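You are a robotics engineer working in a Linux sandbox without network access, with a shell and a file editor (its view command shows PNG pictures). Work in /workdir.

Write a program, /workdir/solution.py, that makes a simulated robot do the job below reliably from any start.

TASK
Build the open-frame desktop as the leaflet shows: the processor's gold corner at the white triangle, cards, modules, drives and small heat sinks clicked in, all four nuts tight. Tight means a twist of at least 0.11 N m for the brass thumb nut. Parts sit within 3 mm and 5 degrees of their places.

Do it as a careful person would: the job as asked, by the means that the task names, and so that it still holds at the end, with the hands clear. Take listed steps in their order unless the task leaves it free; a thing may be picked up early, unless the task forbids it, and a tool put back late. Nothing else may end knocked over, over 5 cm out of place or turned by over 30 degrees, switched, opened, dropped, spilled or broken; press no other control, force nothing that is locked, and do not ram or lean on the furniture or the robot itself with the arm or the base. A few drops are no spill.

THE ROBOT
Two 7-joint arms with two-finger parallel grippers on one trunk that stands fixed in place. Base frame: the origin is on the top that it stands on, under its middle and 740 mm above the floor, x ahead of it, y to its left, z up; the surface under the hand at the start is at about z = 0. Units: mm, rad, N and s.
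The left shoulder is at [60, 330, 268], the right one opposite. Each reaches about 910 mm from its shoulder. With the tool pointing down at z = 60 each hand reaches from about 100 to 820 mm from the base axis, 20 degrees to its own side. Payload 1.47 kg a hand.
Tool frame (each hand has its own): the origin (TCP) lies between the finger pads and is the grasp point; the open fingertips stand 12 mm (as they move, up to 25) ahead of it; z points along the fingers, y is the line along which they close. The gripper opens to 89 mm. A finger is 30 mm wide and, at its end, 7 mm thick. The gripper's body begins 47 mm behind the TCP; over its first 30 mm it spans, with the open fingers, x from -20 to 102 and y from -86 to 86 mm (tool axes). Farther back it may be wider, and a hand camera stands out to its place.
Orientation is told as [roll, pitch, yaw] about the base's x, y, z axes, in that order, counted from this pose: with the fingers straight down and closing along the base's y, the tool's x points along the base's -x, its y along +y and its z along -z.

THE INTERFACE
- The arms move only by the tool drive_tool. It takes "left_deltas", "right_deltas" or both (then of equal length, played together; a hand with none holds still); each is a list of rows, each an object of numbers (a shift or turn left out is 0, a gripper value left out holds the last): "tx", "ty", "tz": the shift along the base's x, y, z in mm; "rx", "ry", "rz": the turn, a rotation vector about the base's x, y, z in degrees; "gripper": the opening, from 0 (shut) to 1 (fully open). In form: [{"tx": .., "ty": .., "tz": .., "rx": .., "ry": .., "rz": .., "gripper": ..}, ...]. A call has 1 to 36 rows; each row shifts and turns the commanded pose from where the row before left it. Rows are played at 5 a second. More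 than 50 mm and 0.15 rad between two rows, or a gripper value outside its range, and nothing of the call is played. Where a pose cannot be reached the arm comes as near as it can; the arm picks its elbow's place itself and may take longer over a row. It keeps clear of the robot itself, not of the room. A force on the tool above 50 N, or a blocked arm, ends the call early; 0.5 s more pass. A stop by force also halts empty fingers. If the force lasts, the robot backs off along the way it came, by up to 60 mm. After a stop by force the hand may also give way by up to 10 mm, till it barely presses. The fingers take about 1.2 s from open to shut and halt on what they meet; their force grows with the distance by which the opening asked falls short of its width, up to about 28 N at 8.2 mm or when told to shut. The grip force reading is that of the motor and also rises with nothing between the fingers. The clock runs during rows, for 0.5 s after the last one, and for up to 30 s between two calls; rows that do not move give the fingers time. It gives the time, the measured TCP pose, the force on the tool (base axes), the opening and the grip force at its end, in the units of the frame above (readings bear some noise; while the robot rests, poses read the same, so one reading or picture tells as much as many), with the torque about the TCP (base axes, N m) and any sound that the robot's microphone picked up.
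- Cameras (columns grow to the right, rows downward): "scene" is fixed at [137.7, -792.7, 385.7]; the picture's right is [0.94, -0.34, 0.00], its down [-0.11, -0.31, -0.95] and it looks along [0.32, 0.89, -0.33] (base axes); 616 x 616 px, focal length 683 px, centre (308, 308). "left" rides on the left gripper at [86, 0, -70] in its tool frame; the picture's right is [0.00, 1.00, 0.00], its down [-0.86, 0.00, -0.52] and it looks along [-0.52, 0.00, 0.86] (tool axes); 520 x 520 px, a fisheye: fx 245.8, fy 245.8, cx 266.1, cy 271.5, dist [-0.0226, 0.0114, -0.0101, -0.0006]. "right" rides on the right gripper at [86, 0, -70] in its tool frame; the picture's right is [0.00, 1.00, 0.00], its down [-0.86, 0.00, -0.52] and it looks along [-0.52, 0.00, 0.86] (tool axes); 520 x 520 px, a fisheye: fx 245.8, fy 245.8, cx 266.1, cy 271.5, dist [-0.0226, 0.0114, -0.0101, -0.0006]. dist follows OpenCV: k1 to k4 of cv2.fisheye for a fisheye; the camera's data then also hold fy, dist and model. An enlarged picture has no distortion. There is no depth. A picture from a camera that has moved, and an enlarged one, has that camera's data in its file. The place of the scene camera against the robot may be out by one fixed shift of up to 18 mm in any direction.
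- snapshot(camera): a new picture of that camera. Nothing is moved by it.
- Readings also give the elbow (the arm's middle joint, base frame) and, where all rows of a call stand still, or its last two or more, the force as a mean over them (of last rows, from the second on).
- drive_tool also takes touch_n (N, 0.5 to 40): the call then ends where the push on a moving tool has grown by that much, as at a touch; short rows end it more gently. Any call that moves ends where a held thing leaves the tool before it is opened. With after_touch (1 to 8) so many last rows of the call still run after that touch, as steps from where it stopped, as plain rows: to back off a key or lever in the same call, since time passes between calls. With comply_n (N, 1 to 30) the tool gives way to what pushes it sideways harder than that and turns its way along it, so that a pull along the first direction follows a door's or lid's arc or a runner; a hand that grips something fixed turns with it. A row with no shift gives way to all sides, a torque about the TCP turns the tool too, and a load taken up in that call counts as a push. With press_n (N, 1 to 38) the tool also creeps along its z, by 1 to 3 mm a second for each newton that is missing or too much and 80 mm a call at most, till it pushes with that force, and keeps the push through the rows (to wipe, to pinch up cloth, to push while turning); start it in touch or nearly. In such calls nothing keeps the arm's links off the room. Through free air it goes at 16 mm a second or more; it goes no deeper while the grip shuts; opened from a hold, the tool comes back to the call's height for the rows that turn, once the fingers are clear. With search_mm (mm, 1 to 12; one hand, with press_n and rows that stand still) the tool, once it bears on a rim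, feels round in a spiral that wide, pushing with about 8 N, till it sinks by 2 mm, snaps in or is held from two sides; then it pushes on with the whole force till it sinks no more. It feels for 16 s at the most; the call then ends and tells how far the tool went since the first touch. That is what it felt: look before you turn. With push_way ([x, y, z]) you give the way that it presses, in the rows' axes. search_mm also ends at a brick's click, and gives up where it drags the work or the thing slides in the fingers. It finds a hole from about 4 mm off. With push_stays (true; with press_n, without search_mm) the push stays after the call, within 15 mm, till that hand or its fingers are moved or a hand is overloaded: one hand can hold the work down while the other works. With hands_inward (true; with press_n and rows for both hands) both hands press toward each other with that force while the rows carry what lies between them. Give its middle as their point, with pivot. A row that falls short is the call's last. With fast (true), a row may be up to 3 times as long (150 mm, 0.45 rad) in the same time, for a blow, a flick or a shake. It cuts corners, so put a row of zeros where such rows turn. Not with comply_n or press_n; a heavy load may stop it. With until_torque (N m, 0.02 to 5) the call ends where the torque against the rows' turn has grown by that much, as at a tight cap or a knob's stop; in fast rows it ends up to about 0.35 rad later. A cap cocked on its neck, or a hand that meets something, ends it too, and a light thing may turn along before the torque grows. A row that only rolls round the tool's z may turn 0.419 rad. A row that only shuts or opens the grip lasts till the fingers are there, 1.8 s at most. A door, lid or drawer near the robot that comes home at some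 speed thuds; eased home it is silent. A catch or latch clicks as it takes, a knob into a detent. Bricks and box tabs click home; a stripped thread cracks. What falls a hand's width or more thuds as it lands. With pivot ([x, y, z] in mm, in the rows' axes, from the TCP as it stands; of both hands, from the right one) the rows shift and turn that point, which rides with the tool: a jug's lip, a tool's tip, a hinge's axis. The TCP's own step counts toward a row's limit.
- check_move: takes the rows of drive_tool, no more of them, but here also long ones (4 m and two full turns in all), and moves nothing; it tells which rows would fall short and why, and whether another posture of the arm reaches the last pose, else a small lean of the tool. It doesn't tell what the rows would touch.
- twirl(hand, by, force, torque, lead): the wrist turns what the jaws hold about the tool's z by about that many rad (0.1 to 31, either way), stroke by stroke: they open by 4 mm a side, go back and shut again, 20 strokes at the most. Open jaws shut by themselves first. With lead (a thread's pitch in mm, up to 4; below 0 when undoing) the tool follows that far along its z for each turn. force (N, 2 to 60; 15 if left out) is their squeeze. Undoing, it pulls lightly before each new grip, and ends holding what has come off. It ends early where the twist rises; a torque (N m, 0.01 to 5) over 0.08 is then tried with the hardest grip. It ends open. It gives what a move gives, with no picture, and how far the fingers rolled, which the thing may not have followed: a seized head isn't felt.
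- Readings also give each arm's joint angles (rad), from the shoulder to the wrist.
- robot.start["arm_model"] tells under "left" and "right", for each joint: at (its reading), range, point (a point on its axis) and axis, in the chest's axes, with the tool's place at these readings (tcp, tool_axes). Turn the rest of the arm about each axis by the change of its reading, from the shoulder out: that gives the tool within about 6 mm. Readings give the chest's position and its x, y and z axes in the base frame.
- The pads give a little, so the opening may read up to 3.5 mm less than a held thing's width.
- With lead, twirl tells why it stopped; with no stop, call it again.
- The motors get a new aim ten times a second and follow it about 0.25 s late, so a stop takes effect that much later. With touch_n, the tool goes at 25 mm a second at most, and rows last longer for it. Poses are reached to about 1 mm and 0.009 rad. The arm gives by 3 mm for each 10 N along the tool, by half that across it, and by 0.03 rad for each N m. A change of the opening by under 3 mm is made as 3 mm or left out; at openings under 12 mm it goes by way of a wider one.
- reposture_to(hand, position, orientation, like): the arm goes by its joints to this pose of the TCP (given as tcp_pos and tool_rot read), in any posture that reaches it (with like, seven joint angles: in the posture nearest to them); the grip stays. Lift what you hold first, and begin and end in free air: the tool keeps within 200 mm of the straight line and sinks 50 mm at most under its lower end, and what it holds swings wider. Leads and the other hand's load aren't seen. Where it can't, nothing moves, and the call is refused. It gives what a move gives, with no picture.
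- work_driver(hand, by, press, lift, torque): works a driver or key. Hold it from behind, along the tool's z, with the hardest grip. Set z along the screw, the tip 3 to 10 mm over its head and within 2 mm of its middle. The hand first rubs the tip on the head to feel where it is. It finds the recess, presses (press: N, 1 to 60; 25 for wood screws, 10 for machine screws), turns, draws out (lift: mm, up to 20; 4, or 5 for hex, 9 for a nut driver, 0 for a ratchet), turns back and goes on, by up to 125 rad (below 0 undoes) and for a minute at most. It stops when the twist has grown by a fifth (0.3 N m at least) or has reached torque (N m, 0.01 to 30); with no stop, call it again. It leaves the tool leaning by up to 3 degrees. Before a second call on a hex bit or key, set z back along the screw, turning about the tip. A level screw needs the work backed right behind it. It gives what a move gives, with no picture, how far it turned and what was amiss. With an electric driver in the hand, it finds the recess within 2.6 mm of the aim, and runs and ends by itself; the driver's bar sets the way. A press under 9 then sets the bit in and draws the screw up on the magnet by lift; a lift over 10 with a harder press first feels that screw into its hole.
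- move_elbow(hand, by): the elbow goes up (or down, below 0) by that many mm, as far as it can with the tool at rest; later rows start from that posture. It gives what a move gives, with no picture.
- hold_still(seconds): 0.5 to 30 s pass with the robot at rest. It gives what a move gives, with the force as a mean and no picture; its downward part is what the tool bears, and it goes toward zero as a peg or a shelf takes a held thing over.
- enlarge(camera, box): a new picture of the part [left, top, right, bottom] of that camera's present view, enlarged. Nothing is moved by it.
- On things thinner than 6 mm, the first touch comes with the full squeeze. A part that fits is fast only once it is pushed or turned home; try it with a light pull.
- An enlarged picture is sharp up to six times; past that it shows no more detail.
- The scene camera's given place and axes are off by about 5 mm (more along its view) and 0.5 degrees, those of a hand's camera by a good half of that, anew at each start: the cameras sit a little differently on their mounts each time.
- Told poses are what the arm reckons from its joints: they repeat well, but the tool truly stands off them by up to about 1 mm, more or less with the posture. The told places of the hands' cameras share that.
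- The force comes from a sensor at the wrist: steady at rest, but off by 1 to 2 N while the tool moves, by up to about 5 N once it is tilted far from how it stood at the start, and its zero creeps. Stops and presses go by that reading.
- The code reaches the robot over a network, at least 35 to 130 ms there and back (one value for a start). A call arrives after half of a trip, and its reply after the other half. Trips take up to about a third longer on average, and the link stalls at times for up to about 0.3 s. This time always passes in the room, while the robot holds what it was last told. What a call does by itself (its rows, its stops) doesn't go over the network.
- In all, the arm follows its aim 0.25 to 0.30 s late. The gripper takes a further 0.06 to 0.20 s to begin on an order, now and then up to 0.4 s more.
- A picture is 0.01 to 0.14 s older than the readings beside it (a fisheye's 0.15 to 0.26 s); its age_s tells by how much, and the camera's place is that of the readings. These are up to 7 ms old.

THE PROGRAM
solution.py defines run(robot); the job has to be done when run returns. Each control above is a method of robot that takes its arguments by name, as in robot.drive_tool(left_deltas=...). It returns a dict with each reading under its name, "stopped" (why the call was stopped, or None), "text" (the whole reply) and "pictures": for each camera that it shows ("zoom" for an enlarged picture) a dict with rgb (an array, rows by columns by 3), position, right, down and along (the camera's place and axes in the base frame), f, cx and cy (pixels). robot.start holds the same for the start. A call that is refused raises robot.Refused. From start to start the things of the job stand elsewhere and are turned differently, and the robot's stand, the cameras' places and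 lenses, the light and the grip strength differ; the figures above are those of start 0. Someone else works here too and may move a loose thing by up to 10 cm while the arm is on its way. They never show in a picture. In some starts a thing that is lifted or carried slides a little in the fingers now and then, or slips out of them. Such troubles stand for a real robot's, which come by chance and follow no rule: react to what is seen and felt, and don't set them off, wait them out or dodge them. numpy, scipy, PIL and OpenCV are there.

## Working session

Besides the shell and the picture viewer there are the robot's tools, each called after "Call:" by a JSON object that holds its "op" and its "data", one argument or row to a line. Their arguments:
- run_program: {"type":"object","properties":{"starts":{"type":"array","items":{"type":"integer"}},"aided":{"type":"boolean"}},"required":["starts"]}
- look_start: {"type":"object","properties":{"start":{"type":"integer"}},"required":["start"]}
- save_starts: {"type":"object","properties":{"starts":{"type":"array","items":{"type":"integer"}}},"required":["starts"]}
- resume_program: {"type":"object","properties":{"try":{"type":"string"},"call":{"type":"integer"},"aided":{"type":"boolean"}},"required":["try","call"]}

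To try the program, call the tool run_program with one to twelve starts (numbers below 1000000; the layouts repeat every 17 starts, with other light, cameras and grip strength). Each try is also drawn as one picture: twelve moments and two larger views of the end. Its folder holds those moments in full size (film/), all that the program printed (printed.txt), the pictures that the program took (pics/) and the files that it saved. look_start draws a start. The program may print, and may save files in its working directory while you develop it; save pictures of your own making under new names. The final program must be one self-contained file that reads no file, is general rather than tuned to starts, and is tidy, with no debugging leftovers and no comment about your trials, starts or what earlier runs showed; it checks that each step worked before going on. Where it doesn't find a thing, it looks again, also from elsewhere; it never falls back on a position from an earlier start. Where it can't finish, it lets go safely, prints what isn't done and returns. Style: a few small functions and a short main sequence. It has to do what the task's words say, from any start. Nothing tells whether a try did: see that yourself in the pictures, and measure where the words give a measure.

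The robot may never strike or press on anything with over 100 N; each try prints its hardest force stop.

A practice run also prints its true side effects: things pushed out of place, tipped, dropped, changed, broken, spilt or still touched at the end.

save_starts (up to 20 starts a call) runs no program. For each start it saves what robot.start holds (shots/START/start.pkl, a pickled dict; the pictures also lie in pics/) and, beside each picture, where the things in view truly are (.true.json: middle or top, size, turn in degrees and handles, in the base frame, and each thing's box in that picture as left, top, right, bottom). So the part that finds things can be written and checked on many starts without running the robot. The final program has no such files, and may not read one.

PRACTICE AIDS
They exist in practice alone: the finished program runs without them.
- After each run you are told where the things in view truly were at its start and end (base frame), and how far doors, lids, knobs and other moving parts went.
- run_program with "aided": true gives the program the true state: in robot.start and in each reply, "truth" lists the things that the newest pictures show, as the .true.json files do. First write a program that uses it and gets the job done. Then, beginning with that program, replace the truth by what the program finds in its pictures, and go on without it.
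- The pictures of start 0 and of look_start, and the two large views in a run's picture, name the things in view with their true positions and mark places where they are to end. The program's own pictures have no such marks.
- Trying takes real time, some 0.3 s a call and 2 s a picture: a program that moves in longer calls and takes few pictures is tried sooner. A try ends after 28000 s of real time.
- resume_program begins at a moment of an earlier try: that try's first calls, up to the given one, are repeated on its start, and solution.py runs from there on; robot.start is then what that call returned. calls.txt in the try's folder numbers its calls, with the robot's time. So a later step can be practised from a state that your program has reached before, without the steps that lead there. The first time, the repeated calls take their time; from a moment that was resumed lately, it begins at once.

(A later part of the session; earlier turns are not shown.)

Call:
{"op": "run_program", "data": {
  "starts": [77,78,79,80,81,82,83,84,85,86,90,91]
}}

```text
start 77: the program ran to its end; ended at 2898 s after 1422 calls; force stops 0; side effects: none; picture: runs/029_start77/film.png
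truly, at the start (base frame, mm): computer frame middle [329.0, 121.0, 40.0], turned -83.0 degrees; processor middle [430.0, -145.0, 20.0], turned -90.0 degrees; processor cooler middle [114.0, -135.0, 13.0], turned 9.0 degrees; cooler fan middle [239.0, -125.0, 8.0], turned -82.0 degrees; network card middle [386.0, 515.0, 19.0], turned -55.0 degrees; graphics card middle [383.0, 450.0, 44.0], turned -88.0 degrees; memory stick middle [387.0, 402.0, 26.0], turned -87.0 degrees; memory stick middle [389.0, 359.0, 26.0], turned -87.0 degrees; teal disk drive middle [515.0, -277.0, 61.0], turned -90.0 degrees; orange disk drive middle [470.0, -277.0, 61.0], turned -90.0 degrees; purple disk drive middle [425.0, -277.0, 61.0], turned -90.0 degrees; power module middle [589.0, -184.0, 7.0], turned 4.0 degrees; flash module middle [505.0, -155.0, 30.0], turned -90.0 degrees; coin cell middle [504.0, -110.0, 18.0], turned -90.0 degrees; chipset heat sink middle [251.0, -304.0, 7.0], turned -73.0 degrees; regulator heat sink middle [316.0, -333.0, 8.0], turned 78.0 degrees
truly, at the end (base frame, mm): computer frame middle [329.0, 122.0, 40.0], turned -83.0 degrees; processor middle [354.0, 128.0, 28.0], turned -83.0 degrees; processor cooler middle [354.0, 127.0, 43.0], turned 96.0 degrees; cooler fan middle [354.0, 127.0, 64.0], turned 7.0 degrees; network card middle [371.0, 284.0, 60.0], turned -83.0 degrees; graphics card middle [358.0, 238.0, 60.0], turned -83.0 degrees; memory stick middle [346.0, 190.0, 42.0], turned -83.0 degrees; memory stick middle [362.0, 65.0, 42.0], turned -83.0 degrees; teal disk drive middle [360.0, -7.0, 71.0], turned 97.0 degrees; orange disk drive middle [316.0, -12.0, 71.0], turned -83.0 degrees; purple disk drive middle [405.0, -1.0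, 71.0], turned -83.0 degrees; power module middle [249.0, 55.0, 45.0], turned -83.0 degrees; flash module middle [232.0, 188.0, 46.0], turned -84.0 degrees; coin cell middle [224.0, 251.0, 34.0], turned -83.0 degrees; chipset heat sink middle [241.0, 115.0, 29.0], turned 7.0 degrees; regulator heat sink middle [408.0, 135.0, 33.0], turned -83.0 degrees
processor: the processor slipped out of the fingers
regulator heat sink: the regulator heat sink slipped out of the fingers
thumb nut: the fingers missed the thumb nut
The desktop is built.

start 78: the program ran to its end; ended at 2746 s after 1321 calls; force stops 0; side effects: none; picture: runs/029_start78/film.png
truly, at the start (base frame, mm): computer frame middle [299.0, 92.0, 40.0], turned -3.0 degrees; processor middle [426.0, -243.0, 20.0], turned -87.0 degrees; processor cooler middle [338.0, -158.0, 13.0], turned -78.0 degrees; cooler fan middle [470.0, -129.0, 8.0], turned -90.0 degrees; network card middle [427.0, 446.0, 44.0], turned -90.0 degrees; graphics card middle [412.0, 399.0, 44.0], turned -90.0 degrees; memory stick middle [413.0, 351.0, 26.0], turned -90.0 degrees; memory stick middle [413.0, 307.0, 26.0], turned -90.0 degrees; teal disk drive middle [518.0, -370.0, 61.0], turned -87.0 degrees; orange disk drive middle [473.0, -373.0, 61.0], turned -87.0 degrees; purple disk drive middle [428.0, -375.0, 61.0], turned -87.0 degrees; power module middle [499.0, -294.0, 29.0], turned -87.0 degrees; flash module middle [501.0, -249.0, 30.0], turned -87.0 degrees; coin cell middle [498.0, -204.0, 18.0], turned -87.0 degrees; chipset heat sink middle [186.0, -388.0, 7.0], turned -4.0 degrees; regulator heat sink middle [309.0, -335.0, 11.0], turned -63.0 degrees
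truly, at the end (base frame, mm): computer frame middle [299.0, 92.0, 40.0], turned -3.0 degrees; processor middle [298.0, 117.0, 28.0], turned -3.0 degrees; processor cooler middle [297.0, 117.0, 43.0], turned -2.0 degrees; cooler fan middle [298.0, 117.0, 64.0], turned -4.0 degrees; network card middle [146.0, 162.0, 60.0], turned -3.0 degrees; graphics card middle [189.0, 142.0, 60.0], turned -3.0 degrees; memory stick middle [234.0, 121.0, 42.0], turned 177.0 degrees; memory stick middle [360.0, 114.0, 42.0], turned 177.0 degrees; teal disk drive middle [431.0, 100.0, 71.0], turned -3.0 degrees; orange disk drive middle [428.0, 55.0, 71.0], turned -3.0 degrees; purple disk drive middle [433.0, 145.0, 71.0], turned 177.0 degrees; power module middle [350.0, 1.0, 45.0], turned 177.0 degrees; flash module middle [216.0, 8.0, 46.0], turned -3.0 degrees; coin cell middle [153.0, 12.0, 34.0], turned -2.0 degrees; chipset heat sink middle [290.0, 5.0, 29.0], turned 87.0 degrees; regulator heat sink middle [300.0, 172.0, 33.0], turned -3.0 degrees
chipset heat sink: the chipset heat sink is not home
thumb nut: the fingers missed the thumb nut
The desktop is built.

start 79: the program ran to its end; ended at 3536 s after 1718 calls; force stops 0; side effects: none; picture: runs/029_start79/film.png
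truly, at the start (base frame, mm): computer frame middle [304.0, 192.0, 40.0], turned -87.0 degrees; processor middle [462.0, -116.0, 20.0], turned -111.0 degrees; processor cooler middle [96.0, -193.0, 13.0], turned 101.0 degrees; cooler fan middle [288.0, -96.0, 8.0], turned -54.0 degrees; network card middle [354.0, 571.0, 13.0], turned 22.0 degrees; graphics card middle [261.0, 520.0, 44.0], turned -95.0 degrees; memory stick middle [258.0, 472.0, 26.0], turned -95.0 degrees; memory stick middle [254.0, 429.0, 26.0], turned -95.0 degrees; teal disk drive middle [495.0, -270.0, 61.0], turned -111.0 degrees; orange disk drive middle [453.0, -254.0, 61.0], turned -111.0 degrees; purple disk drive middle [411.0, -238.0, 61.0], turned -111.0 degrees; power module middle [508.0, -192.0, 29.0], turned -111.0 degrees; flash module middle [529.0, -152.0, 30.0], turned -111.0 degrees; coin cell middle [544.0, -110.0, 18.0], turned -111.0 degrees; chipset heat sink middle [136.0, -268.0, 7.0], turned -62.0 degrees; regulator heat sink middle [323.0, -267.0, 11.0], turned -71.0 degrees
truly, at the end (base frame, mm): computer frame middle [304.0, 192.0, 40.0], turned -87.0 degrees; processor middle [329.0, 196.0, 28.0], turned -87.0 degrees; processor cooler middle [329.0, 195.0, 43.0], turned 93.0 degrees; cooler fan middle [330.0, 195.0, 64.0], turned 3.0 degrees; network card middle [359.0, 330.0, 53.0], turned -85.0 degrees; graphics card middle [343.0, 305.0, 60.0], turned -87.0 degrees; memory stick middle [326.0, 259.0, 42.0], turned -87.0 degrees; memory stick middle [332.0, 133.0, 42.0], turned -87.0 degrees; teal disk drive middle [325.0, 61.0, 71.0], turned -87.0 degrees; orange disk drive middle [280.0, 59.0, 71.0], turned -88.0 degrees; purple disk drive middle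 [370.0, 63.0, 71.0], turned -87.0 degrees; power module middle [219.0, 131.0, 45.0], turned -87.0 degrees; flash module middle [213.0, 265.0, 46.0], turned -87.0 degrees; coin cell middle [210.0, 329.0, 34.0], turned -87.0 degrees; chipset heat sink middle [216.0, 191.0, 29.0], turned -87.0 degrees; regulator heat sink middle [384.0, 198.0, 33.0], turned 93.0 degrees
thumb nut: the fingers missed the thumb nut
network card: the network card keeps changing hands
network card: the network card is not home
network card: the network card was not found
network card: the network card was not found
FAILED network card
The desktop is built.

start 80: the program ran to its end; ended at 3003 s after 1550 calls; force stops 0; side effects: none; picture: runs/029_start80/film.png
truly, at the start (base frame, mm): computer frame middle [292.0, 115.0, 40.0], turned 10.0 degrees; processor middle [437.0, -163.0, 20.0], turned -94.0 degrees; processor cooler middle [598.0, -244.0, 13.0], turned 3.0 degrees; cooler fan middle [293.0, -227.0, 8.0], turned 85.0 degrees; network card middle [527.0, 491.0, 8.0], turned -72.0 degrees; graphics card middle [252.0, 418.0, 44.0], turned -97.0 degrees; memory stick middle [248.0, 371.0, 26.0], turned -97.0 degrees; memory stick middle [243.0, 327.0, 26.0], turned -97.0 degrees; teal disk drive middle [513.0, -300.0, 61.0], turned -94.0 degrees; orange disk drive middle [468.0, -297.0, 61.0], turned -94.0 degrees; purple disk drive middle [424.0, -295.0, 61.0], turned -94.0 degrees; power module middle [503.0, -222.0, 29.0], turned -94.0 degrees; flash module middle [511.0, -178.0, 30.0], turned -94.0 degrees; coin cell middle [513.0, -133.0, 18.0], turned -94.0 degrees; chipset heat sink middle [146.0, -277.0, 7.0], turned -148.0 degrees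; regulator heat sink middle [364.0, -256.0, 11.0], turned -74.0 degrees
truly, at the end (base frame, mm): computer frame middle [292.0, 115.0, 40.0], turned 10.0 degrees; processor middle [285.0, 139.0, 28.0], turned 10.0 degrees; processor cooler middle [285.0, 139.0, 43.0], turned -171.0 degrees; cooler fan middle [285.0, 140.0, 64.0], turned 9.0 degrees; network card middle [128.0, 150.0, 60.0], turned 10.0 degrees; graphics card middle [174.0, 139.0, 60.0], turned 10.0 degrees; memory stick middle [223.0, 129.0, 42.0], turned -170.0 degrees; memory stick middle [347.0, 150.0, 42.0], turned 10.0 degrees; teal disk drive middle [419.0, 152.0, 71.0], turned -170.0 degrees; orange disk drive middle [426.0, 108.0, 71.0], turned -170.0 degrees; purple disk drive middle [411.0, 196.0, 71.0], turned -170.0 degrees; power module middle [362.0, 38.0, 45.0], turned -170.0 degrees; flash module middle [230.0, 15.0, 46.0], turned -171.0 degrees; coin cell middle [167.0, 5.0, 34.0], turned -171.0 degrees; chipset heat sink middle [303.0, 28.0, 29.0], turned 100.0 degrees; regulator heat sink middle [276.0, 194.0, 33.0], turned 10.0 degrees
thumb nut: the fingers missed the thumb nut
power module: the power module is not home
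power module: the power module is not home
power module: the power module is not home
The desktop is built.

start 81: the program ran to its end; ended at 3147 s after 1475 calls; force stops 0; side effects: none; picture: runs/029_start81/film.png
truly, at the start (base frame, mm): computer frame middle [310.0, 138.0, 40.0], turned 86.0 degrees; processor middle [451.0, -178.0, 20.0], turned -78.0 degrees; processor cooler middle [176.0, -115.0, 13.0], turned 41.0 degrees; cooler fan middle [330.0, -200.0, 8.0], turned -95.0 degrees; network card middle [393.0, 555.0, 11.0], turned 90.0 degrees; graphics card middle [343.0, 457.0, 44.0], turned -90.0 degrees; memory stick middle [345.0, 409.0, 26.0], turned -90.0 degrees; memory stick middle [345.0, 365.0, 26.0], turned -90.0 degrees; teal disk drive middle [561.0, -290.0, 61.0], turned -78.0 degrees; orange disk drive middle [517.0, -299.0, 61.0], turned -78.0 degrees; purple disk drive middle [473.0, -308.0, 61.0], turned -78.0 degrees; power module middle [579.0, -197.0, 9.0], turned 12.0 degrees; flash module middle [526.0, -173.0, 30.0], turned -78.0 degrees; coin cell middle [516.0, -129.0, 18.0], turned -78.0 degrees; chipset heat sink middle [152.0, -294.0, 7.0], turned -36.0 degrees; regulator heat sink middle [217.0, -319.0, 8.0], turned 96.0 degrees
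truly, at the end (base frame, mm): computer frame middle [308.0, 138.0, 40.0], turned 85.0 degrees; processor middle [283.0, 137.0, 28.0], turned 85.0 degrees; processor cooler middle [283.0, 137.0, 43.0], turned 85.0 degrees; cooler fan middle [283.0, 138.0, 64.0], turned -5.0 degrees; network card middle [234.0, -13.0, 60.0], turned 85.0 degrees; graphics card middle [256.0, 30.0, 60.0], turned 85.0 degrees; memory stick middle [278.0, 74.0, 42.0], turned -95.0 degrees; memory stick middle [288.0, 200.0, 42.0], turned -94.0 degrees; teal disk drive middle [304.0, 270.0, 71.0], turned 86.0 degrees; orange disk drive middle [348.0, 266.0, 71.0], turned 86.0 degrees; purple disk drive middle [259.0, 273.0, 71.0], turned 86.0 degrees; power module middle [400.0, 187.0, 45.0], turned 86.0 degrees; flash module middle [390.0, 53.0, 46.0], turned -95.0 degrees; coin cell middle [384.0, -11.0, 34.0], turned -94.0 degrees; chipset heat sink middle [395.0, 127.0, 29.0], turned 175.0 degrees; regulator heat sink middle [228.0, 141.0, 33.0], turned 86.0 degrees
chipset heat sink: the fingers missed the chipset heat sink
chipset heat sink: the chipset heat sink is no longer where it was
chipset heat sink: the chipset heat sink is no longer where it was
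network card: the network card slipped out of the fingers
network card: the network card does not go in
network card: the network card does not go in
The desktop is built.

start 82: the program ran to its end; ended at 3592 s after 1762 calls; force stops 0; side effects: none; picture: runs/029_start82/film.png
truly, at the start (base frame, mm): computer frame middle [338.0, 96.0, 40.0], turned -91.0 degrees; processor middle [380.0, -195.0, 20.0], turned -90.0 degrees; processor cooler middle [107.0, 20.0, 13.0], turned -168.0 degrees; cooler fan middle [157.0, -201.0, 8.0], turned -57.0 degrees; network card middle [367.0, 457.0, 12.0], turned 1.0 degrees; graphics card middle [274.0, 408.0, 44.0], turned -89.0 degrees; memory stick middle [277.0, 360.0, 26.0], turned -89.0 degrees; memory stick middle [278.0, 316.0, 26.0], turned -89.0 degrees; teal disk drive middle [465.0, -327.0, 61.0], turned -90.0 degrees; orange disk drive middle [420.0, -327.0, 61.0], turned -90.0 degrees; purple disk drive middle [375.0, -327.0, 61.0], turned -90.0 degrees; power module middle [540.0, -201.0, 7.0], turned 141.0 degrees; flash module middle [455.0, -205.0, 30.0], turned -90.0 degrees; coin cell middle [454.0, -160.0, 18.0], turned -90.0 degrees; chipset heat sink middle [191.0, -323.0, 7.0], turned -119.0 degrees; regulator heat sink middle [287.0, -362.0, 8.0], turned -59.0 degrees
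truly, at the end (base frame, mm): computer frame middle [337.0, 96.0, 40.0], turned -91.0 degrees; processor middle [362.0, 98.0, 28.0], turned -91.0 degrees; processor cooler middle [363.0, 98.0, 43.0], turned -92.0 degrees; cooler fan middle [362.0, 98.0, 64.0], turned 0.0 degrees; network card middle [401.0, 251.0, 60.0], turned -91.0 degrees; graphics card middle [383.0, 207.0, 60.0], turned -91.0 degrees; memory stick middle [363.0, 161.0, 42.0], turned -91.0 degrees; memory stick middle [362.0, 35.0, 42.0], turned -91.0 degrees; teal disk drive middle [351.0, -36.0, 71.0], turned -91.0 degrees; orange disk drive middle [306.0, -35.0, 71.0], turned -91.0 degrees; purple disk drive middle [396.0, -36.0, 71.0], turned -91.0 degrees; power module middle [248.0, 41.0, 46.0], turned 89.0 degrees; flash module middle [251.0, 175.0, 46.0], turned -91.0 degrees; coin cell middle [251.0, 239.0, 34.0], turned -91.0 degrees; chipset heat sink middle [249.0, 101.0, 29.0], turned 179.0 degrees; regulator heat sink middle [417.0, 97.0, 33.0], turned 89.0 degrees
processor: the fingers missed the processor
processor: the processor is no longer where it was
processor: the processor is no longer where it was
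processor: the fingers missed the processor
processor: the fingers missed the processor
network card: the network card is not home
network card: the network card was not found
The desktop is built.

start 83: the program ran to its end; ended at 2901 s after 1361 calls; force stops 0; side effects: none; picture: runs/029_start83/film.png
truly, at the start (base frame, mm): computer frame middle [370.0, 135.0, 40.0], turned -88.0 degrees; processor middle [483.0, -163.0, 20.0], turned -95.0 degrees; processor cooler middle [317.0, -106.0, 13.0], turned 41.0 degrees; cooler fan middle [171.0, -306.0, 8.0], turned -108.0 degrees; network card middle [398.0, 512.0, 40.0], turned 178.0 degrees; graphics card middle [463.0, 465.0, 11.0], turned -5.0 degrees; memory stick middle [337.0, 413.0, 26.0], turned -95.0 degrees; memory stick middle [333.0, 369.0, 26.0], turned -95.0 degrees; teal disk drive middle [556.0, -302.0, 61.0], turned -95.0 degrees; orange disk drive middle [511.0, -298.0, 61.0], turned -95.0 degrees; purple disk drive middle [466.0, -294.0, 61.0], turned -95.0 degrees; power module middle [548.0, -224.0, 29.0], turned -95.0 degrees; flash module middle [557.0, -180.0, 30.0], turned -95.0 degrees; coin cell middle [560.0, -135.0, 18.0], turned -95.0 degrees; chipset heat sink middle [277.0, -308.0, 7.0], turned 75.0 degrees; regulator heat sink middle [354.0, -294.0, 8.0], turned -61.0 degrees
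truly, at the end (base frame, mm): computer frame middle [368.0, 136.0, 40.0], turned -88.0 degrees; processor middle [393.0, 140.0, 28.0], turned -87.0 degrees; processor cooler middle [393.0, 140.0, 43.0], turned 92.0 degrees; cooler fan middle [392.0, 140.0, 64.0], turned 92.0 degrees; network card middle [423.0, 294.0, 60.0], turned -88.0 degrees; graphics card middle [407.0, 250.0, 60.0], turned -88.0 degrees; memory stick middle [390.0, 203.0, 42.0], turned -88.0 degrees; memory stick middle [395.0, 77.0, 42.0], turned -88.0 degrees; teal disk drive middle [388.0, 6.0, 71.0], turned -88.0 degrees; orange disk drive middle [343.0, 4.0, 71.0], turned -88.0 degrees; purple disk drive middle [433.0, 8.0, 71.0], turned -88.0 degrees; power module middle [282.0, 77.0, 45.0], turned -88.0 degrees; flash module middle [277.0, 210.0, 46.0], turned -89.0 degrees; coin cell middle [274.0, 274.0, 35.0], turned -87.0 degrees; chipset heat sink middle [280.0, 136.0, 29.0], turned -178.0 degrees; regulator heat sink middle [448.0, 142.0, 33.0], turned -88.0 degrees
cooler fan: the cooler fan does not go in
cooler fan: the cooler fan does not go in
cooler fan: the fingers missed the cooler fan
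The desktop is built.

start 84: the program ran to its end; ended at 2494 s after 1164 calls; force stops 0; side effects: none; picture: runs/029_start84/film.png
truly, at the start (base frame, mm): computer frame middle [386.0, 144.0, 40.0], turned -90.0 degrees; processor middle [445.0, -160.0, 20.0], turned -92.0 degrees; processor cooler middle [313.0, -99.0, 13.0], turned 176.0 degrees; cooler fan middle [317.0, -205.0, 8.0], turned -65.0 degrees; network card middle [362.0, 547.0, 8.0], turned -57.0 degrees; graphics card middle [526.0, 479.0, 8.0], turned -117.0 degrees; memory stick middle [345.0, 409.0, 26.0], turned -90.0 degrees; memory stick middle [345.0, 365.0, 26.0], turned -90.0 degrees; teal disk drive middle [525.0, -295.0, 61.0], turned -92.0 degrees; orange disk drive middle [480.0, -293.0, 61.0], turned -92.0 degrees; purple disk drive middle [435.0, -291.0, 61.0], turned -92.0 degrees; power module middle [513.0, -217.0, 29.0], turned -92.0 degrees; flash module middle [520.0, -173.0, 30.0], turned -92.0 degrees; coin cell middle [520.0, -128.0, 18.0], turned -92.0 degrees; chipset heat sink middle [213.0, -175.0, 7.0], turned -137.0 degrees; regulator heat sink middle [272.0, -341.0, 8.0], turned 124.0 degrees
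truly, at the end (base frame, mm): computer frame middle [386.0, 144.0, 40.0], turned -90.0 degrees; processor middle [411.0, 146.0, 28.0], turned -89.0 degrees; processor cooler middle [412.0, 146.0, 43.0], turned -90.0 degrees; cooler fan middle [411.0, 146.0, 64.0], turned 0.0 degrees; network card middle [447.0, 300.0, 60.0], turned -90.0 degrees; graphics card middle [429.0, 256.0, 60.0], turned -90.0 degrees; memory stick middle [411.0, 210.0, 42.0], turned -90.0 degrees; memory stick middle [411.0, 84.0, 42.0], turned -90.0 degrees; teal disk drive middle [401.0, 13.0, 71.0], turned -90.0 degrees; orange disk drive middle [356.0, 13.0, 71.0], turned -90.0 degrees; purple disk drive middle [446.0, 13.0, 71.0], turned -90.0 degrees; power module middle [298.0, 87.0, 45.0], turned -89.0 degrees; flash module middle [298.0, 221.0, 46.0], turned -89.0 degrees; coin cell middle [297.0, 285.0, 35.0], turned -90.0 degrees; chipset heat sink middle [298.0, 147.0, 29.0], turned -90.0 degrees; regulator heat sink middle [466.0, 147.0, 33.0], turned -90.0 degrees
The desktop is built.

start 85: the program ran to its end; ended at 7498 s after 4262 calls; force stops 0; side effects: net yellow lead b was pushed out of place; picture: runs/029_start85/film.png
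truly, at the start (base frame, mm): computer frame middle [381.0, 117.0, 40.0], turned -89.0 degrees; processor middle [445.0, -188.0, 20.0], turned -96.0 degrees; processor cooler middle [129.0, 39.0, 13.0], turned -136.0 degrees; cooler fan middle [125.0, -197.0, 8.0], turned -49.0 degrees; network card middle [368.0, 556.0, 11.0], turned 95.0 degrees; graphics card middle [343.0, 457.0, 44.0], turned -90.0 degrees; memory stick middle [345.0, 409.0, 26.0], turned -90.0 degrees; memory stick middle [345.0, 365.0, 26.0], turned -90.0 degrees; teal disk drive middle [516.0, -328.0, 61.0], turned -96.0 degrees; orange disk drive middle [472.0, -323.0, 61.0], turned -96.0 degrees; purple disk drive middle [427.0, -319.0, 61.0], turned -96.0 degrees; power module middle [561.0, -247.0, 11.0], turned -26.0 degrees; flash module middle [519.0, -205.0, 30.0], turned -96.0 degrees; coin cell middle [522.0, -161.0, 18.0], turned -96.0 degrees; chipset heat sink middle [302.0, -256.0, 7.0], turned -180.0 degrees; regulator heat sink middle [346.0, -322.0, 8.0], turned -111.0 degrees
truly, at the end (base frame, mm): computer frame middle [381.0, 117.0, 40.0], turned -89.0 degrees; processor middle [406.0, 120.0, 28.0], turned -89.0 degrees; processor cooler middle [407.0, 119.0, 43.0], turned -89.0 degrees; cooler fan middle [406.0, 120.0, 64.0], turned -89.0 degrees; network card middle [440.0, 274.0, 60.0], turned -89.0 degrees; graphics card middle [423.0, 229.0, 60.0], turned -89.0 degrees; memory stick middle [405.0, 183.0, 42.0], turned -89.0 degrees; memory stick middle [407.0, 57.0, 42.0], turned -89.0 degrees; teal disk drive middle [398.0, -14.0, 71.0], turned 91.0 degrees; orange disk drive middle [353.0, -15.0, 71.0], turned -89.0 degrees; purple disk drive middle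 [443.0, -14.0, 71.0], turned -89.0 degrees; power module middle [293.0, 59.0, 46.0], turned -90.0 degrees; flash module middle [294.0, 193.0, 50.0], turned -88.0 degrees; coin cell middle [376.0, -87.0, 18.0], turned -57.0 degrees; chipset heat sink middle [293.0, 119.0, 29.0], turned -89.0 degrees; regulator heat sink middle [461.0, 121.0, 33.0], turned 91.0 degrees
regulator heat sink: the regulator heat sink is not home
thumb nut: the thumb nut slipped out of the fingers
thumb nut: the fingers missed the thumb nut
thumb nut: the thumb nut is no longer where it was
thumb nut: the thumb nut slipped out of the fingers
thumb nut: the fingers missed the thumb nut
thumb nut: the thumb nut is no longer where it was
thumb nut: the thumb nut is no longer where it was
thumb nut: the fingers missed the thumb nut
thumb nut: the fingers missed the thumb nut
FAILED thumb nut
thumb nut: the fingers missed the thumb nut
thumb nut: the fingers missed the thumb nut
thumb nut: the fingers missed the thumb nut
FAILED thumb nut
thumb nut: the thumb nut is no longer where it was
thumb nut: the thumb nut is no longer where it was
thumb nut: the fingers missed the thumb nut
thumb nut: the fingers missed the thumb nut
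thumb nut: the thumb nut is no longer where it was
FAILED thumb nut
flash module: the flash module is not home
flash module: the flash module is not home
flash module: the flash module is not home
flash module: the flash module is not home
FAILED flash module
coin cell: the fingers missed the coin cell
coin cell: the fingers missed the coin cell
coin cell: the fingers missed the coin cell
coin cell: the coin cell is no longer where it was
coin cell: the fingers missed the coin cell
coin cell: the fingers missed the coin cell
coin cell: the coin cell is no longer where it was
coin cell: the fingers missed the coin cell
coin cell: the fingers missed the coin cell
FAILED coin cell
teal disk drive: the teal disk drive was not found
teal disk drive: the fingers missed the teal disk drive
The desktop is built.

start 86: the program ran to its end; ended at 2627 s after 1263 calls; force stops 0; side effects: none; picture: runs/029_start86/film.png
truly, at the start (base frame, mm): computer frame middle [380.0, 247.0, 40.0], turned -90.0 degrees; processor middle [441.0, -79.0, 20.0], turned -87.0 degrees; processor cooler middle [247.0, -5.0, 13.0], turned 91.0 degrees; cooler fan middle [91.0, -208.0, 8.0], turned 38.0 degrees; network card middle [381.0, 667.0, 8.0], turned 173.0 degrees; graphics card middle [478.0, 550.0, 8.0], turned 98.0 degrees; memory stick middle [345.0, 509.0, 26.0], turned -90.0 degrees; memory stick middle [345.0, 465.0, 26.0], turned -90.0 degrees; teal disk drive middle [534.0, -206.0, 61.0], turned -87.0 degrees; orange disk drive middle [489.0, -209.0, 61.0], turned -87.0 degrees; purple disk drive middle [444.0, -211.0, 61.0], turned -87.0 degrees; power module middle [515.0, -130.0, 29.0], turned -87.0 degrees; flash module middle [517.0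, -85.0, 30.0], turned -87.0 degrees; coin cell middle [513.0, -40.0, 18.0], turned -87.0 degrees; chipset heat sink middle [285.0, -138.0, 7.0], turned -155.0 degrees; regulator heat sink middle [234.0, -248.0, 8.0], turned 177.0 degrees
truly, at the end (base frame, mm): computer frame middle [380.0, 246.0, 40.0], turned -90.0 degrees; processor middle [405.0, 249.0, 28.0], turned -90.0 degrees; processor cooler middle [405.0, 248.0, 43.0], turned 89.0 degrees; cooler fan middle [405.0, 248.0, 64.0], turned 179.0 degrees; network card middle [442.0, 401.0, 60.0], turned -90.0 degrees; graphics card middle [424.0, 358.0, 60.0], turned -90.0 degrees; memory stick middle [405.0, 312.0, 42.0], turned -90.0 degrees; memory stick middle [405.0, 186.0, 42.0], turned -90.0 degrees; teal disk drive middle [395.0, 115.0, 71.0], turned -90.0 degrees; orange disk drive middle [350.0, 115.0, 71.0], turned -90.0 degrees; purple disk drive middle [440.0, 114.0, 71.0], turned -90.0 degrees; power module middle [292.0, 190.0, 45.0], turned -90.0 degrees; flash module middle [292.0, 324.0, 46.0], turned -91.0 degrees; coin cell middle [292.0, 388.0, 35.0], turned -90.0 degrees; chipset heat sink middle [292.0, 250.0, 29.0], turned -90.0 degrees; regulator heat sink middle [460.0, 248.0, 33.0], turned -90.0 degrees
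graphics card: the graphics card slipped out of the fingers
The desktop is built.

start 90: the program ran to its end; ended at 2707 s after 1318 calls; force stops 0; side effects: none; picture: runs/029_start90/film.png
truly, at the start (base frame, mm): computer frame middle [296.0, 230.0, 40.0], turned -87.0 degrees; processor middle [447.0, -81.0, 20.0], turned -87.0 degrees; processor cooler middle [336.0, -149.0, 13.0], turned -86.0 degrees; cooler fan middle [133.0, -199.0, 8.0], turned 121.0 degrees; network card middle [470.0, 630.0, 44.0], turned -90.0 degrees; graphics card middle [454.0, 583.0, 44.0], turned -90.0 degrees; memory stick middle [455.0, 535.0, 26.0], turned -90.0 degrees; memory stick middle [455.0, 491.0, 26.0], turned -90.0 degrees; teal disk drive middle [540.0, -208.0, 61.0], turned -87.0 degrees; orange disk drive middle [495.0, -210.0, 61.0], turned -87.0 degrees; purple disk drive middle [450.0, -213.0, 61.0], turned -87.0 degrees; power module middle [576.0, -150.0, 10.0], turned 43.0 degrees; flash module middle [522.0, -86.0, 30.0], turned -87.0 degrees; coin cell middle [519.0, -42.0, 18.0], turned -87.0 degrees; chipset heat sink middle [249.0, -253.0, 7.0], turned 57.0 degrees; regulator heat sink middle [369.0, -252.0, 8.0], turned -147.0 degrees
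truly, at the end (base frame, mm): computer frame middle [295.0, 230.0, 40.0], turned -88.0 degrees; processor middle [321.0, 234.0, 28.0], turned -88.0 degrees; processor cooler middle [321.0, 234.0, 43.0], turned -88.0 degrees; cooler fan middle [320.0, 234.0, 64.0], turned 92.0 degrees; network card middle [351.0, 389.0, 60.0], turned -87.0 degrees; graphics card middle [335.0, 344.0, 60.0], turned -88.0 degrees; memory stick middle [318.0, 297.0, 42.0], turned -88.0 degrees; memory stick middle [323.0, 171.0, 42.0], turned -88.0 degrees; teal disk drive middle [315.0, 100.0, 71.0], turned -88.0 degrees; orange disk drive middle [270.0, 98.0, 71.0], turned -88.0 degrees; purple disk drive middle [360.0, 102.0, 71.0], turned -88.0 degrees; power module middle [209.0, 171.0, 45.0], turned -88.0 degrees; flash module middle [204.0, 305.0, 46.0], turned -87.0 degrees; coin cell middle [202.0, 369.0, 34.0], turned -88.0 degrees; chipset heat sink middle [207.0, 231.0, 29.0], turned 92.0 degrees; regulator heat sink middle [375.0, 236.0, 33.0], turned -88.0 degrees
power module: the power module does not go in
power module: the power module does not go in
The desktop is built.

start 91: the program ran to its end; ended at 2629 s after 1196 calls; force stops 0; side effects: none; picture: runs/029_start91/film.png
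truly, at the start (base frame, mm): computer frame middle [366.0, 136.0, 40.0], turned -89.0 degrees; processor middle [448.0, -164.0, 20.0], turned -97.0 degrees; processor cooler middle [268.0, -330.0, 13.0], turned -59.0 degrees; cooler fan middle [332.0, -161.0, 8.0], turned 46.0 degrees; network card middle [353.0, 560.0, 11.0], turned 98.0 degrees; graphics card middle [388.0, 491.0, 27.0], turned 134.0 degrees; memory stick middle [345.0, 409.0, 26.0], turned -90.0 degrees; memory stick middle [345.0, 365.0, 26.0], turned -90.0 degrees; teal disk drive middle [518.0, -305.0, 61.0], turned -97.0 degrees; orange disk drive middle [473.0, -300.0, 61.0], turned -97.0 degrees; purple disk drive middle [428.0, -295.0, 61.0], turned -97.0 degrees; power module middle [512.0, -227.0, 29.0], turned -97.0 degrees; flash module middle [522.0, -183.0, 30.0], turned -97.0 degrees; coin cell middle [526.0, -138.0, 18.0], turned -97.0 degrees; chipset heat sink middle [146.0, -203.0, 7.0], turned -136.0 degrees; regulator heat sink middle [342.0, -321.0, 8.0], turned 102.0 degrees
truly, at the end (base frame, mm): computer frame middle [369.0, 117.0, 40.0], turned -89.0 degrees; processor middle [394.0, 120.0, 28.0], turned -89.0 degrees; processor cooler middle [394.0, 120.0, 43.0], turned -89.0 degrees; cooler fan middle [394.0, 120.0, 64.0], turned 91.0 degrees; network card middle [428.0, 274.0, 60.0], turned -89.0 degrees; graphics card middle [410.0, 229.0, 60.0], turned -89.0 degrees; memory stick middle [393.0, 183.0, 42.0], turned -89.0 degrees; memory stick middle [395.0, 57.0, 42.0], turned -89.0 degrees; teal disk drive middle [387.0, -14.0, 71.0], turned -89.0 degrees; orange disk drive middle [342.0, -15.0, 71.0], turned -89.0 degrees; purple disk drive middle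 [432.0, -13.0, 71.0], turned 91.0 degrees; power module middle [282.0, 59.0, 45.0], turned -88.0 degrees; flash module middle [280.0, 193.0, 46.0], turned -89.0 degrees; coin cell middle [278.0, 257.0, 34.0], turned -89.0 degrees; chipset heat sink middle [281.0, 119.0, 29.0], turned -179.0 degrees; regulator heat sink middle [449.0, 121.0, 33.0], turned -89.0 degrees
The desktop is built.
```

```bash
cd /workdir; for d in runs/029_*; do echo "== $d"; grep -E "HARD|UNLIKE|blocked|REFUSED" $d/dev.txt | cut -c1-200 | head -8; grep SCREWED $d/dev.txt | awk '{printf "%s:%s ", substr($3,1,1), $5}'; echo; done
```

```text
== runs/029_start77
     UNLIKE [1.24, -0.07, 0.0, 2.48, -0.97, 0.45, -0.85] [1.19, 0.92, 0.01, 0.94, -0.14, 1.27, -0.72] from [1.19, 1.08, 0.03, 0.77, -0.03, 1.29, -0.57]
T:28.8 T:28.8 T:28.8 T:28.8 T:39.8 T:37.5 T:38.1 T:38.5 T:40.3 T:38.0 T:38.6 T:39.0 
== runs/029_start78
T:28.8 T:28.8 T:28.8 T:28.8 T:38.5 T:37.4 T:38.1 T:37.8 T:44.2 T:37.9 T:38.6 T:38.3 
== runs/029_start79
     UNLIKE [1.21, 0.02, 0.0, 2.13, -0.1, 1.84, -2.73] [0.96, 0.02, 0.26, 2.14, -0.11, 1.84, -2.73] from [0.26, -0.2, -0.02, 2.07, 0.24, 1.14, -1.14]
     UNLIKE [0.85, 0.01, 0.0, 2.16, 0.14, 1.21, -2.58] [0.26, 0.0, 0.59, 2.17, 0.14, 1.2, -2.58] from [-0.35, -0.01, 0.03, 1.83, 0.3, 1.42, -1.88]
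     UNLIKE [-0.43, 0.0, 0.0, 2.72, 0.95, 1.65, 2.43] [-0.09, 0.0, -0.33, 2.72, 0.95, 1.66, 2.43] from [0.48, 0.09, 0.2, 2.51, 1.74, 1.13, 2.47]
1065 reposture_to REFUSED it found no way there; nothing moved
T:28.8 T:28.8 T:28.8 T:28.8 T:38.6 T:37.6 T:38.5 T:38.2 T:39.1 T:38.1 T:39.0 T:38.7 
== runs/029_start80
     UNLIKE [1.01, -0.05, 0.0, 2.1, -0.29, 1.25, -0.22] [0.74, -0.05, 0.26, 2.1, -0.28, 1.25, -0.23] from [0.53, -0.15, 0.01, 2.22, 0.28, 1.16, 0.32]
     UNLIKE [1.42, 0.04, 0.0, 2.21, 0.0, 0.9, 1.53] [1.21, 0.04, 0.22, 2.2, -0.01, 0.9, 1.53] from [1.2, -0.13, 0.2, 2.47, 0.2, 0.55, 2.66]
T:28.8 T:28.8 T:28.8 T:28.8 T:39.8 T:37.5 T:38.1 T:39.8 T:40.3 T:38.0 T:39.2 T:40.3 
== runs/029_start81
     UNLIKE [0.5, 0.19, 0.0, 2.04, 1.01, 1.21, 1.9] [0.36, 0.37, -0.37, 2.05, -0.4, 1.0, -0.45] from [0.16, 0.18, -0.54, 2.41, -0.7, 0.37, -1.58]
T:28.8 T:28.8 T:28.8 T:28.8 T:38.6 T:39.8 T:39.8 T:39.8 T:41.7 T:40.3 T:40.3 T:40.3 
== runs/029_start82
132 reposture_to REFUSED it found no way there; nothing moved
141 reposture_to REFUSED it found no way there; nothing moved
154 reposture_to REFUSED it found no way there; nothing moved
155 reposture_to REFUSED it found no way there; nothing moved
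488 reposture_to REFUSED it found no way there; nothing moved
490 reposture_to REFUSED it found no way there; nothing moved
     UNLIKE [0.31, -0.04, 0.0, 2.4, 0.0, 0.78, 0.3] [0.57, -0.04, -0.26, 2.4, -0.01, 0.78, 0.31] from [0.84, -0.07, 0.07, 2.34, -0.64, 1.18, 1.21]
1647 reposture_to REFUSED it found no way there; nothing moved
T:28.8 T:28.8 T:28.8 T:28.8 T:38.5 T:39.8 T:38.1 T:38.5 T:39.0 T:40.3 T:38.6 T:39.0 
== runs/029_start83
     UNLIKE [1.21, 0.02, 0.0, 2.13, -0.1, 1.84, -2.73] [0.92, 0.02, 0.28, 2.13, -0.1, 1.84, -2.73] from [0.23, -0.21, -0.01, 2.08, 0.24, 1.15, -1.16]
     UNLIKE [0.07, -0.03, 0.0, 2.38, 0.04, 1.06, 0.09] [-0.2, -0.04, 0.27, 2.38, 0.06, 1.06, 0.08] from [-0.44, -0.2, -0.02, 2.71, -0.7, 0.44, -1.42]
     UNLIKE [0.87, -0.04, 0.0, 2.24, -0.01, 0.95, -0.75] [0.53, -0.04, 0.34, 2.24, 0.01, 0.95, -0.77] from [0.16, 0.0, -0.06, 2.08, 0.0, 1.07, -1.39]
T:28.8 T:28.8 T:28.8 T:28.8 T:45.0 T:29.3 T:41.3 T:34.5 T:45.5 T:37.7 T:42.0 T:35.6 
== runs/029_start84
311 reposture_to REFUSED it found no way there; nothing moved
     UNLIKE [0.83, 0.04, 0.0, 2.24, -0.67, 0.99, 0.84] [0.61, 0.04, 0.22, 2.23, -0.68, 1.0, 0.84] from [0.5, -0.16, 0.03, 2.4, -0.23, 0.7, 0.77]
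     UNLIKE [0.86, 0.01, 0.0, 2.18, 0.0, 0.97, -0.7] [0.48, 0.01, 0.39, 2.17, -0.01, 0.97, -0.7] from [0.11, -0.08, -0.02, 2.31, -0.01, 0.92, -1.44]
T:28.8 T:28.8 T:28.8 T:28.8 T:38.6 T:37.4 T:38.1 T:39.8 T:39.1 T:38.3 T:38.6 T:40.3 
== runs/029_start85
     UNLIKE [-0.31, 0.16, 0.0, 2.58, 1.14, 1.59, -1.31] [0.46, 0.15, -0.01, 2.15, 0.32, 1.39, -0.85] from [0.94, 0.26, 0.04, 1.72, -0.2, 1.39, -0.62]
     UNLIKE [0.41, 0.03, 0.0, 2.14, 0.01, 1.17, -1.37] [0.67, 0.03, -0.26, 2.14, 0.01, 1.17, -1.38] from [0.96, -0.08, 0.04, 2.3, -0.55, 1.22, 0.93]
1138 reposture_to REFUSED it found no way there; nothing moved
     UNLIKE [-1.12, 0.01, 0.0, 2.48, 0.83, 1.15, -2.59] [-0.79, 0.02, -0.33, 2.48, 0.84, 1.15, -2.59] from [-0.58, -0.13, -0.02, 2.34, 0.28, 1.02, -2.0]
2094 reposture_to REFUSED it found no way there; nothing moved
2096 reposture_to REFUSED it found no way there; nothing moved
  2177 t4246 drive l 3x{tx: -4.88, ty: 14.54, tz: -16.64, rx: 1.6, ry: 10.6, rz: 8.8} {} -> [224.7, -133.6, 63.4] F [0.3, 1.4, 0.9] g 25.2 {'stopped': ' the arm was blocked (hand on something outside)
     UNLIKE [-0.57, -0.02, 0.0, 2.79, 0.87, 1.26, -2.81] [-0.29, -0.02, -0.28, 2.79, 0.87, 1.25, -2.81] from [-0.1, 0.04, -0.1, 2.26, 0.33, 1.53, -1.86]
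T:28.8 T:28.8 T:28.8 T:39.8 F:0.5 T:39.8 T:37.3 T:40.3 F:1.0 T:40.3 T:37.8 
== runs/029_start86
950 reposture_to REFUSED it found no way there; nothing moved
     UNLIKE [-0.76, -1.16, 0.01, 2.66, -0.26, 1.53, 1.15] [-0.47, -0.01, 0.01, 2.2, 0.02, 0.96, 1.24] from [-0.47, -0.01, 0.01, 2.2, 0.02, 0.96, 1.24]
T:28.8 T:28.8 T:28.8 T:28.8 T:38.6 T:37.5 T:37.8 T:37.8 T:39.1 T:38.0 T:38.3 T:40.9 
== runs/029_start90
T:28.8 T:28.8 T:28.8 T:28.8 T:38.5 T:37.5 T:38.1 T:38.1 T:39.0 T:38.0 T:38.6 T:38.6 
== runs/029_start91
     UNLIKE [1.44, 0.02, 0.0, 2.3, -0.48, 1.29, 1.58] [1.22, 0.02, 0.22, 2.3, -0.48, 1.3, 1.58] from [1.03, -0.17, -0.01, 2.35, -0.15, 1.12, 2.32]
941 reposture_to REFUSED it found no way there; nothing moved
1022 reposture_to REFUSED it found no way there; nothing moved
     UNLIKE [0.77, 0.02, 0.0, 2.17, -0.01, 0.97, -0.82] [0.47, 0.02, 0.31, 2.17, -0.02, 0.97, -0.81] from [0.11, 0.03, -0.05, 2.18, 0.0, 0.93, -1.39]
T:28.8 T:28.8 T:28.8 T:28.8 T:38.2 T:37.5 T:38.1 T:39.8 T:38.7 T:38.0 T:38.6 T:40.3 
```

```bash
cd /workdir; python3 lg.py 029_start79 14 | cut -c1-200 | head -120
```

```text
## 029_start79
14 networ @997 S22q.57 L[38.0,10.6] T.44:0.3 h.45:0.9 h.34:2.1 T.55:1.6 h.48:0.6 h.59:1.0 T.50:0.7 h.51:0.5 h.42:0.6 T.59:1.8 h.57:0.3 !R h.31:1.1 T.49:1.6 h.39:0.7 h.49:0.0 T.60:1.1 {keeps changing h
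```

```bash
cd /workdir; wc -c src/*.py; python3 lg.py 029_start79 14
```

```text
  6418 src/a_geometry.py
  6137 src/b_shapes.py
 26627 src/c_vision.py
  6703 src/d_arm.py
 10579 src/e_robot.py
  6341 src/f_models.py
 12231 src/g_parts.py
  3695 src/h_bench.py
 10743 src/i_find.py
  6563 src/j_plan.py
 16755 src/k_work.py
  1370 src/l_main.py
114162 total
## 029_start79
14 networ @997 S22q.57 L[38.0,10.6] T.44:0.3 h.45:0.9 h.34:2.1 T.55:1.6 h.48:0.6 h.59:1.0 T.50:0.7 h.51:0.5 h.42:0.6 T.59:1.8 h.57:0.3 !R h.31:1.1 T.49:1.6 h.39:0.7 h.49:0.0 T.60:1.1 {keeps changing hands} h.51:0.7 h.52:4.1 f.46:1.5 h.50:0.6 f.47:0.4 z8.5 z0.9 z0.3 f.22:1.4 PF f.21:0.1 PF {is not home} S600q.64 S22q.14 S600q.63 S22q.12 S600q.58 S22q.13 {was not found} S600q.61 S22q.13 S600q.53 S22q.09 S600q.76 S22q.13 {was not found} S600q.61 S22q.09 S600q.52 S22q.14 GAVEUP {RESULT False}
```

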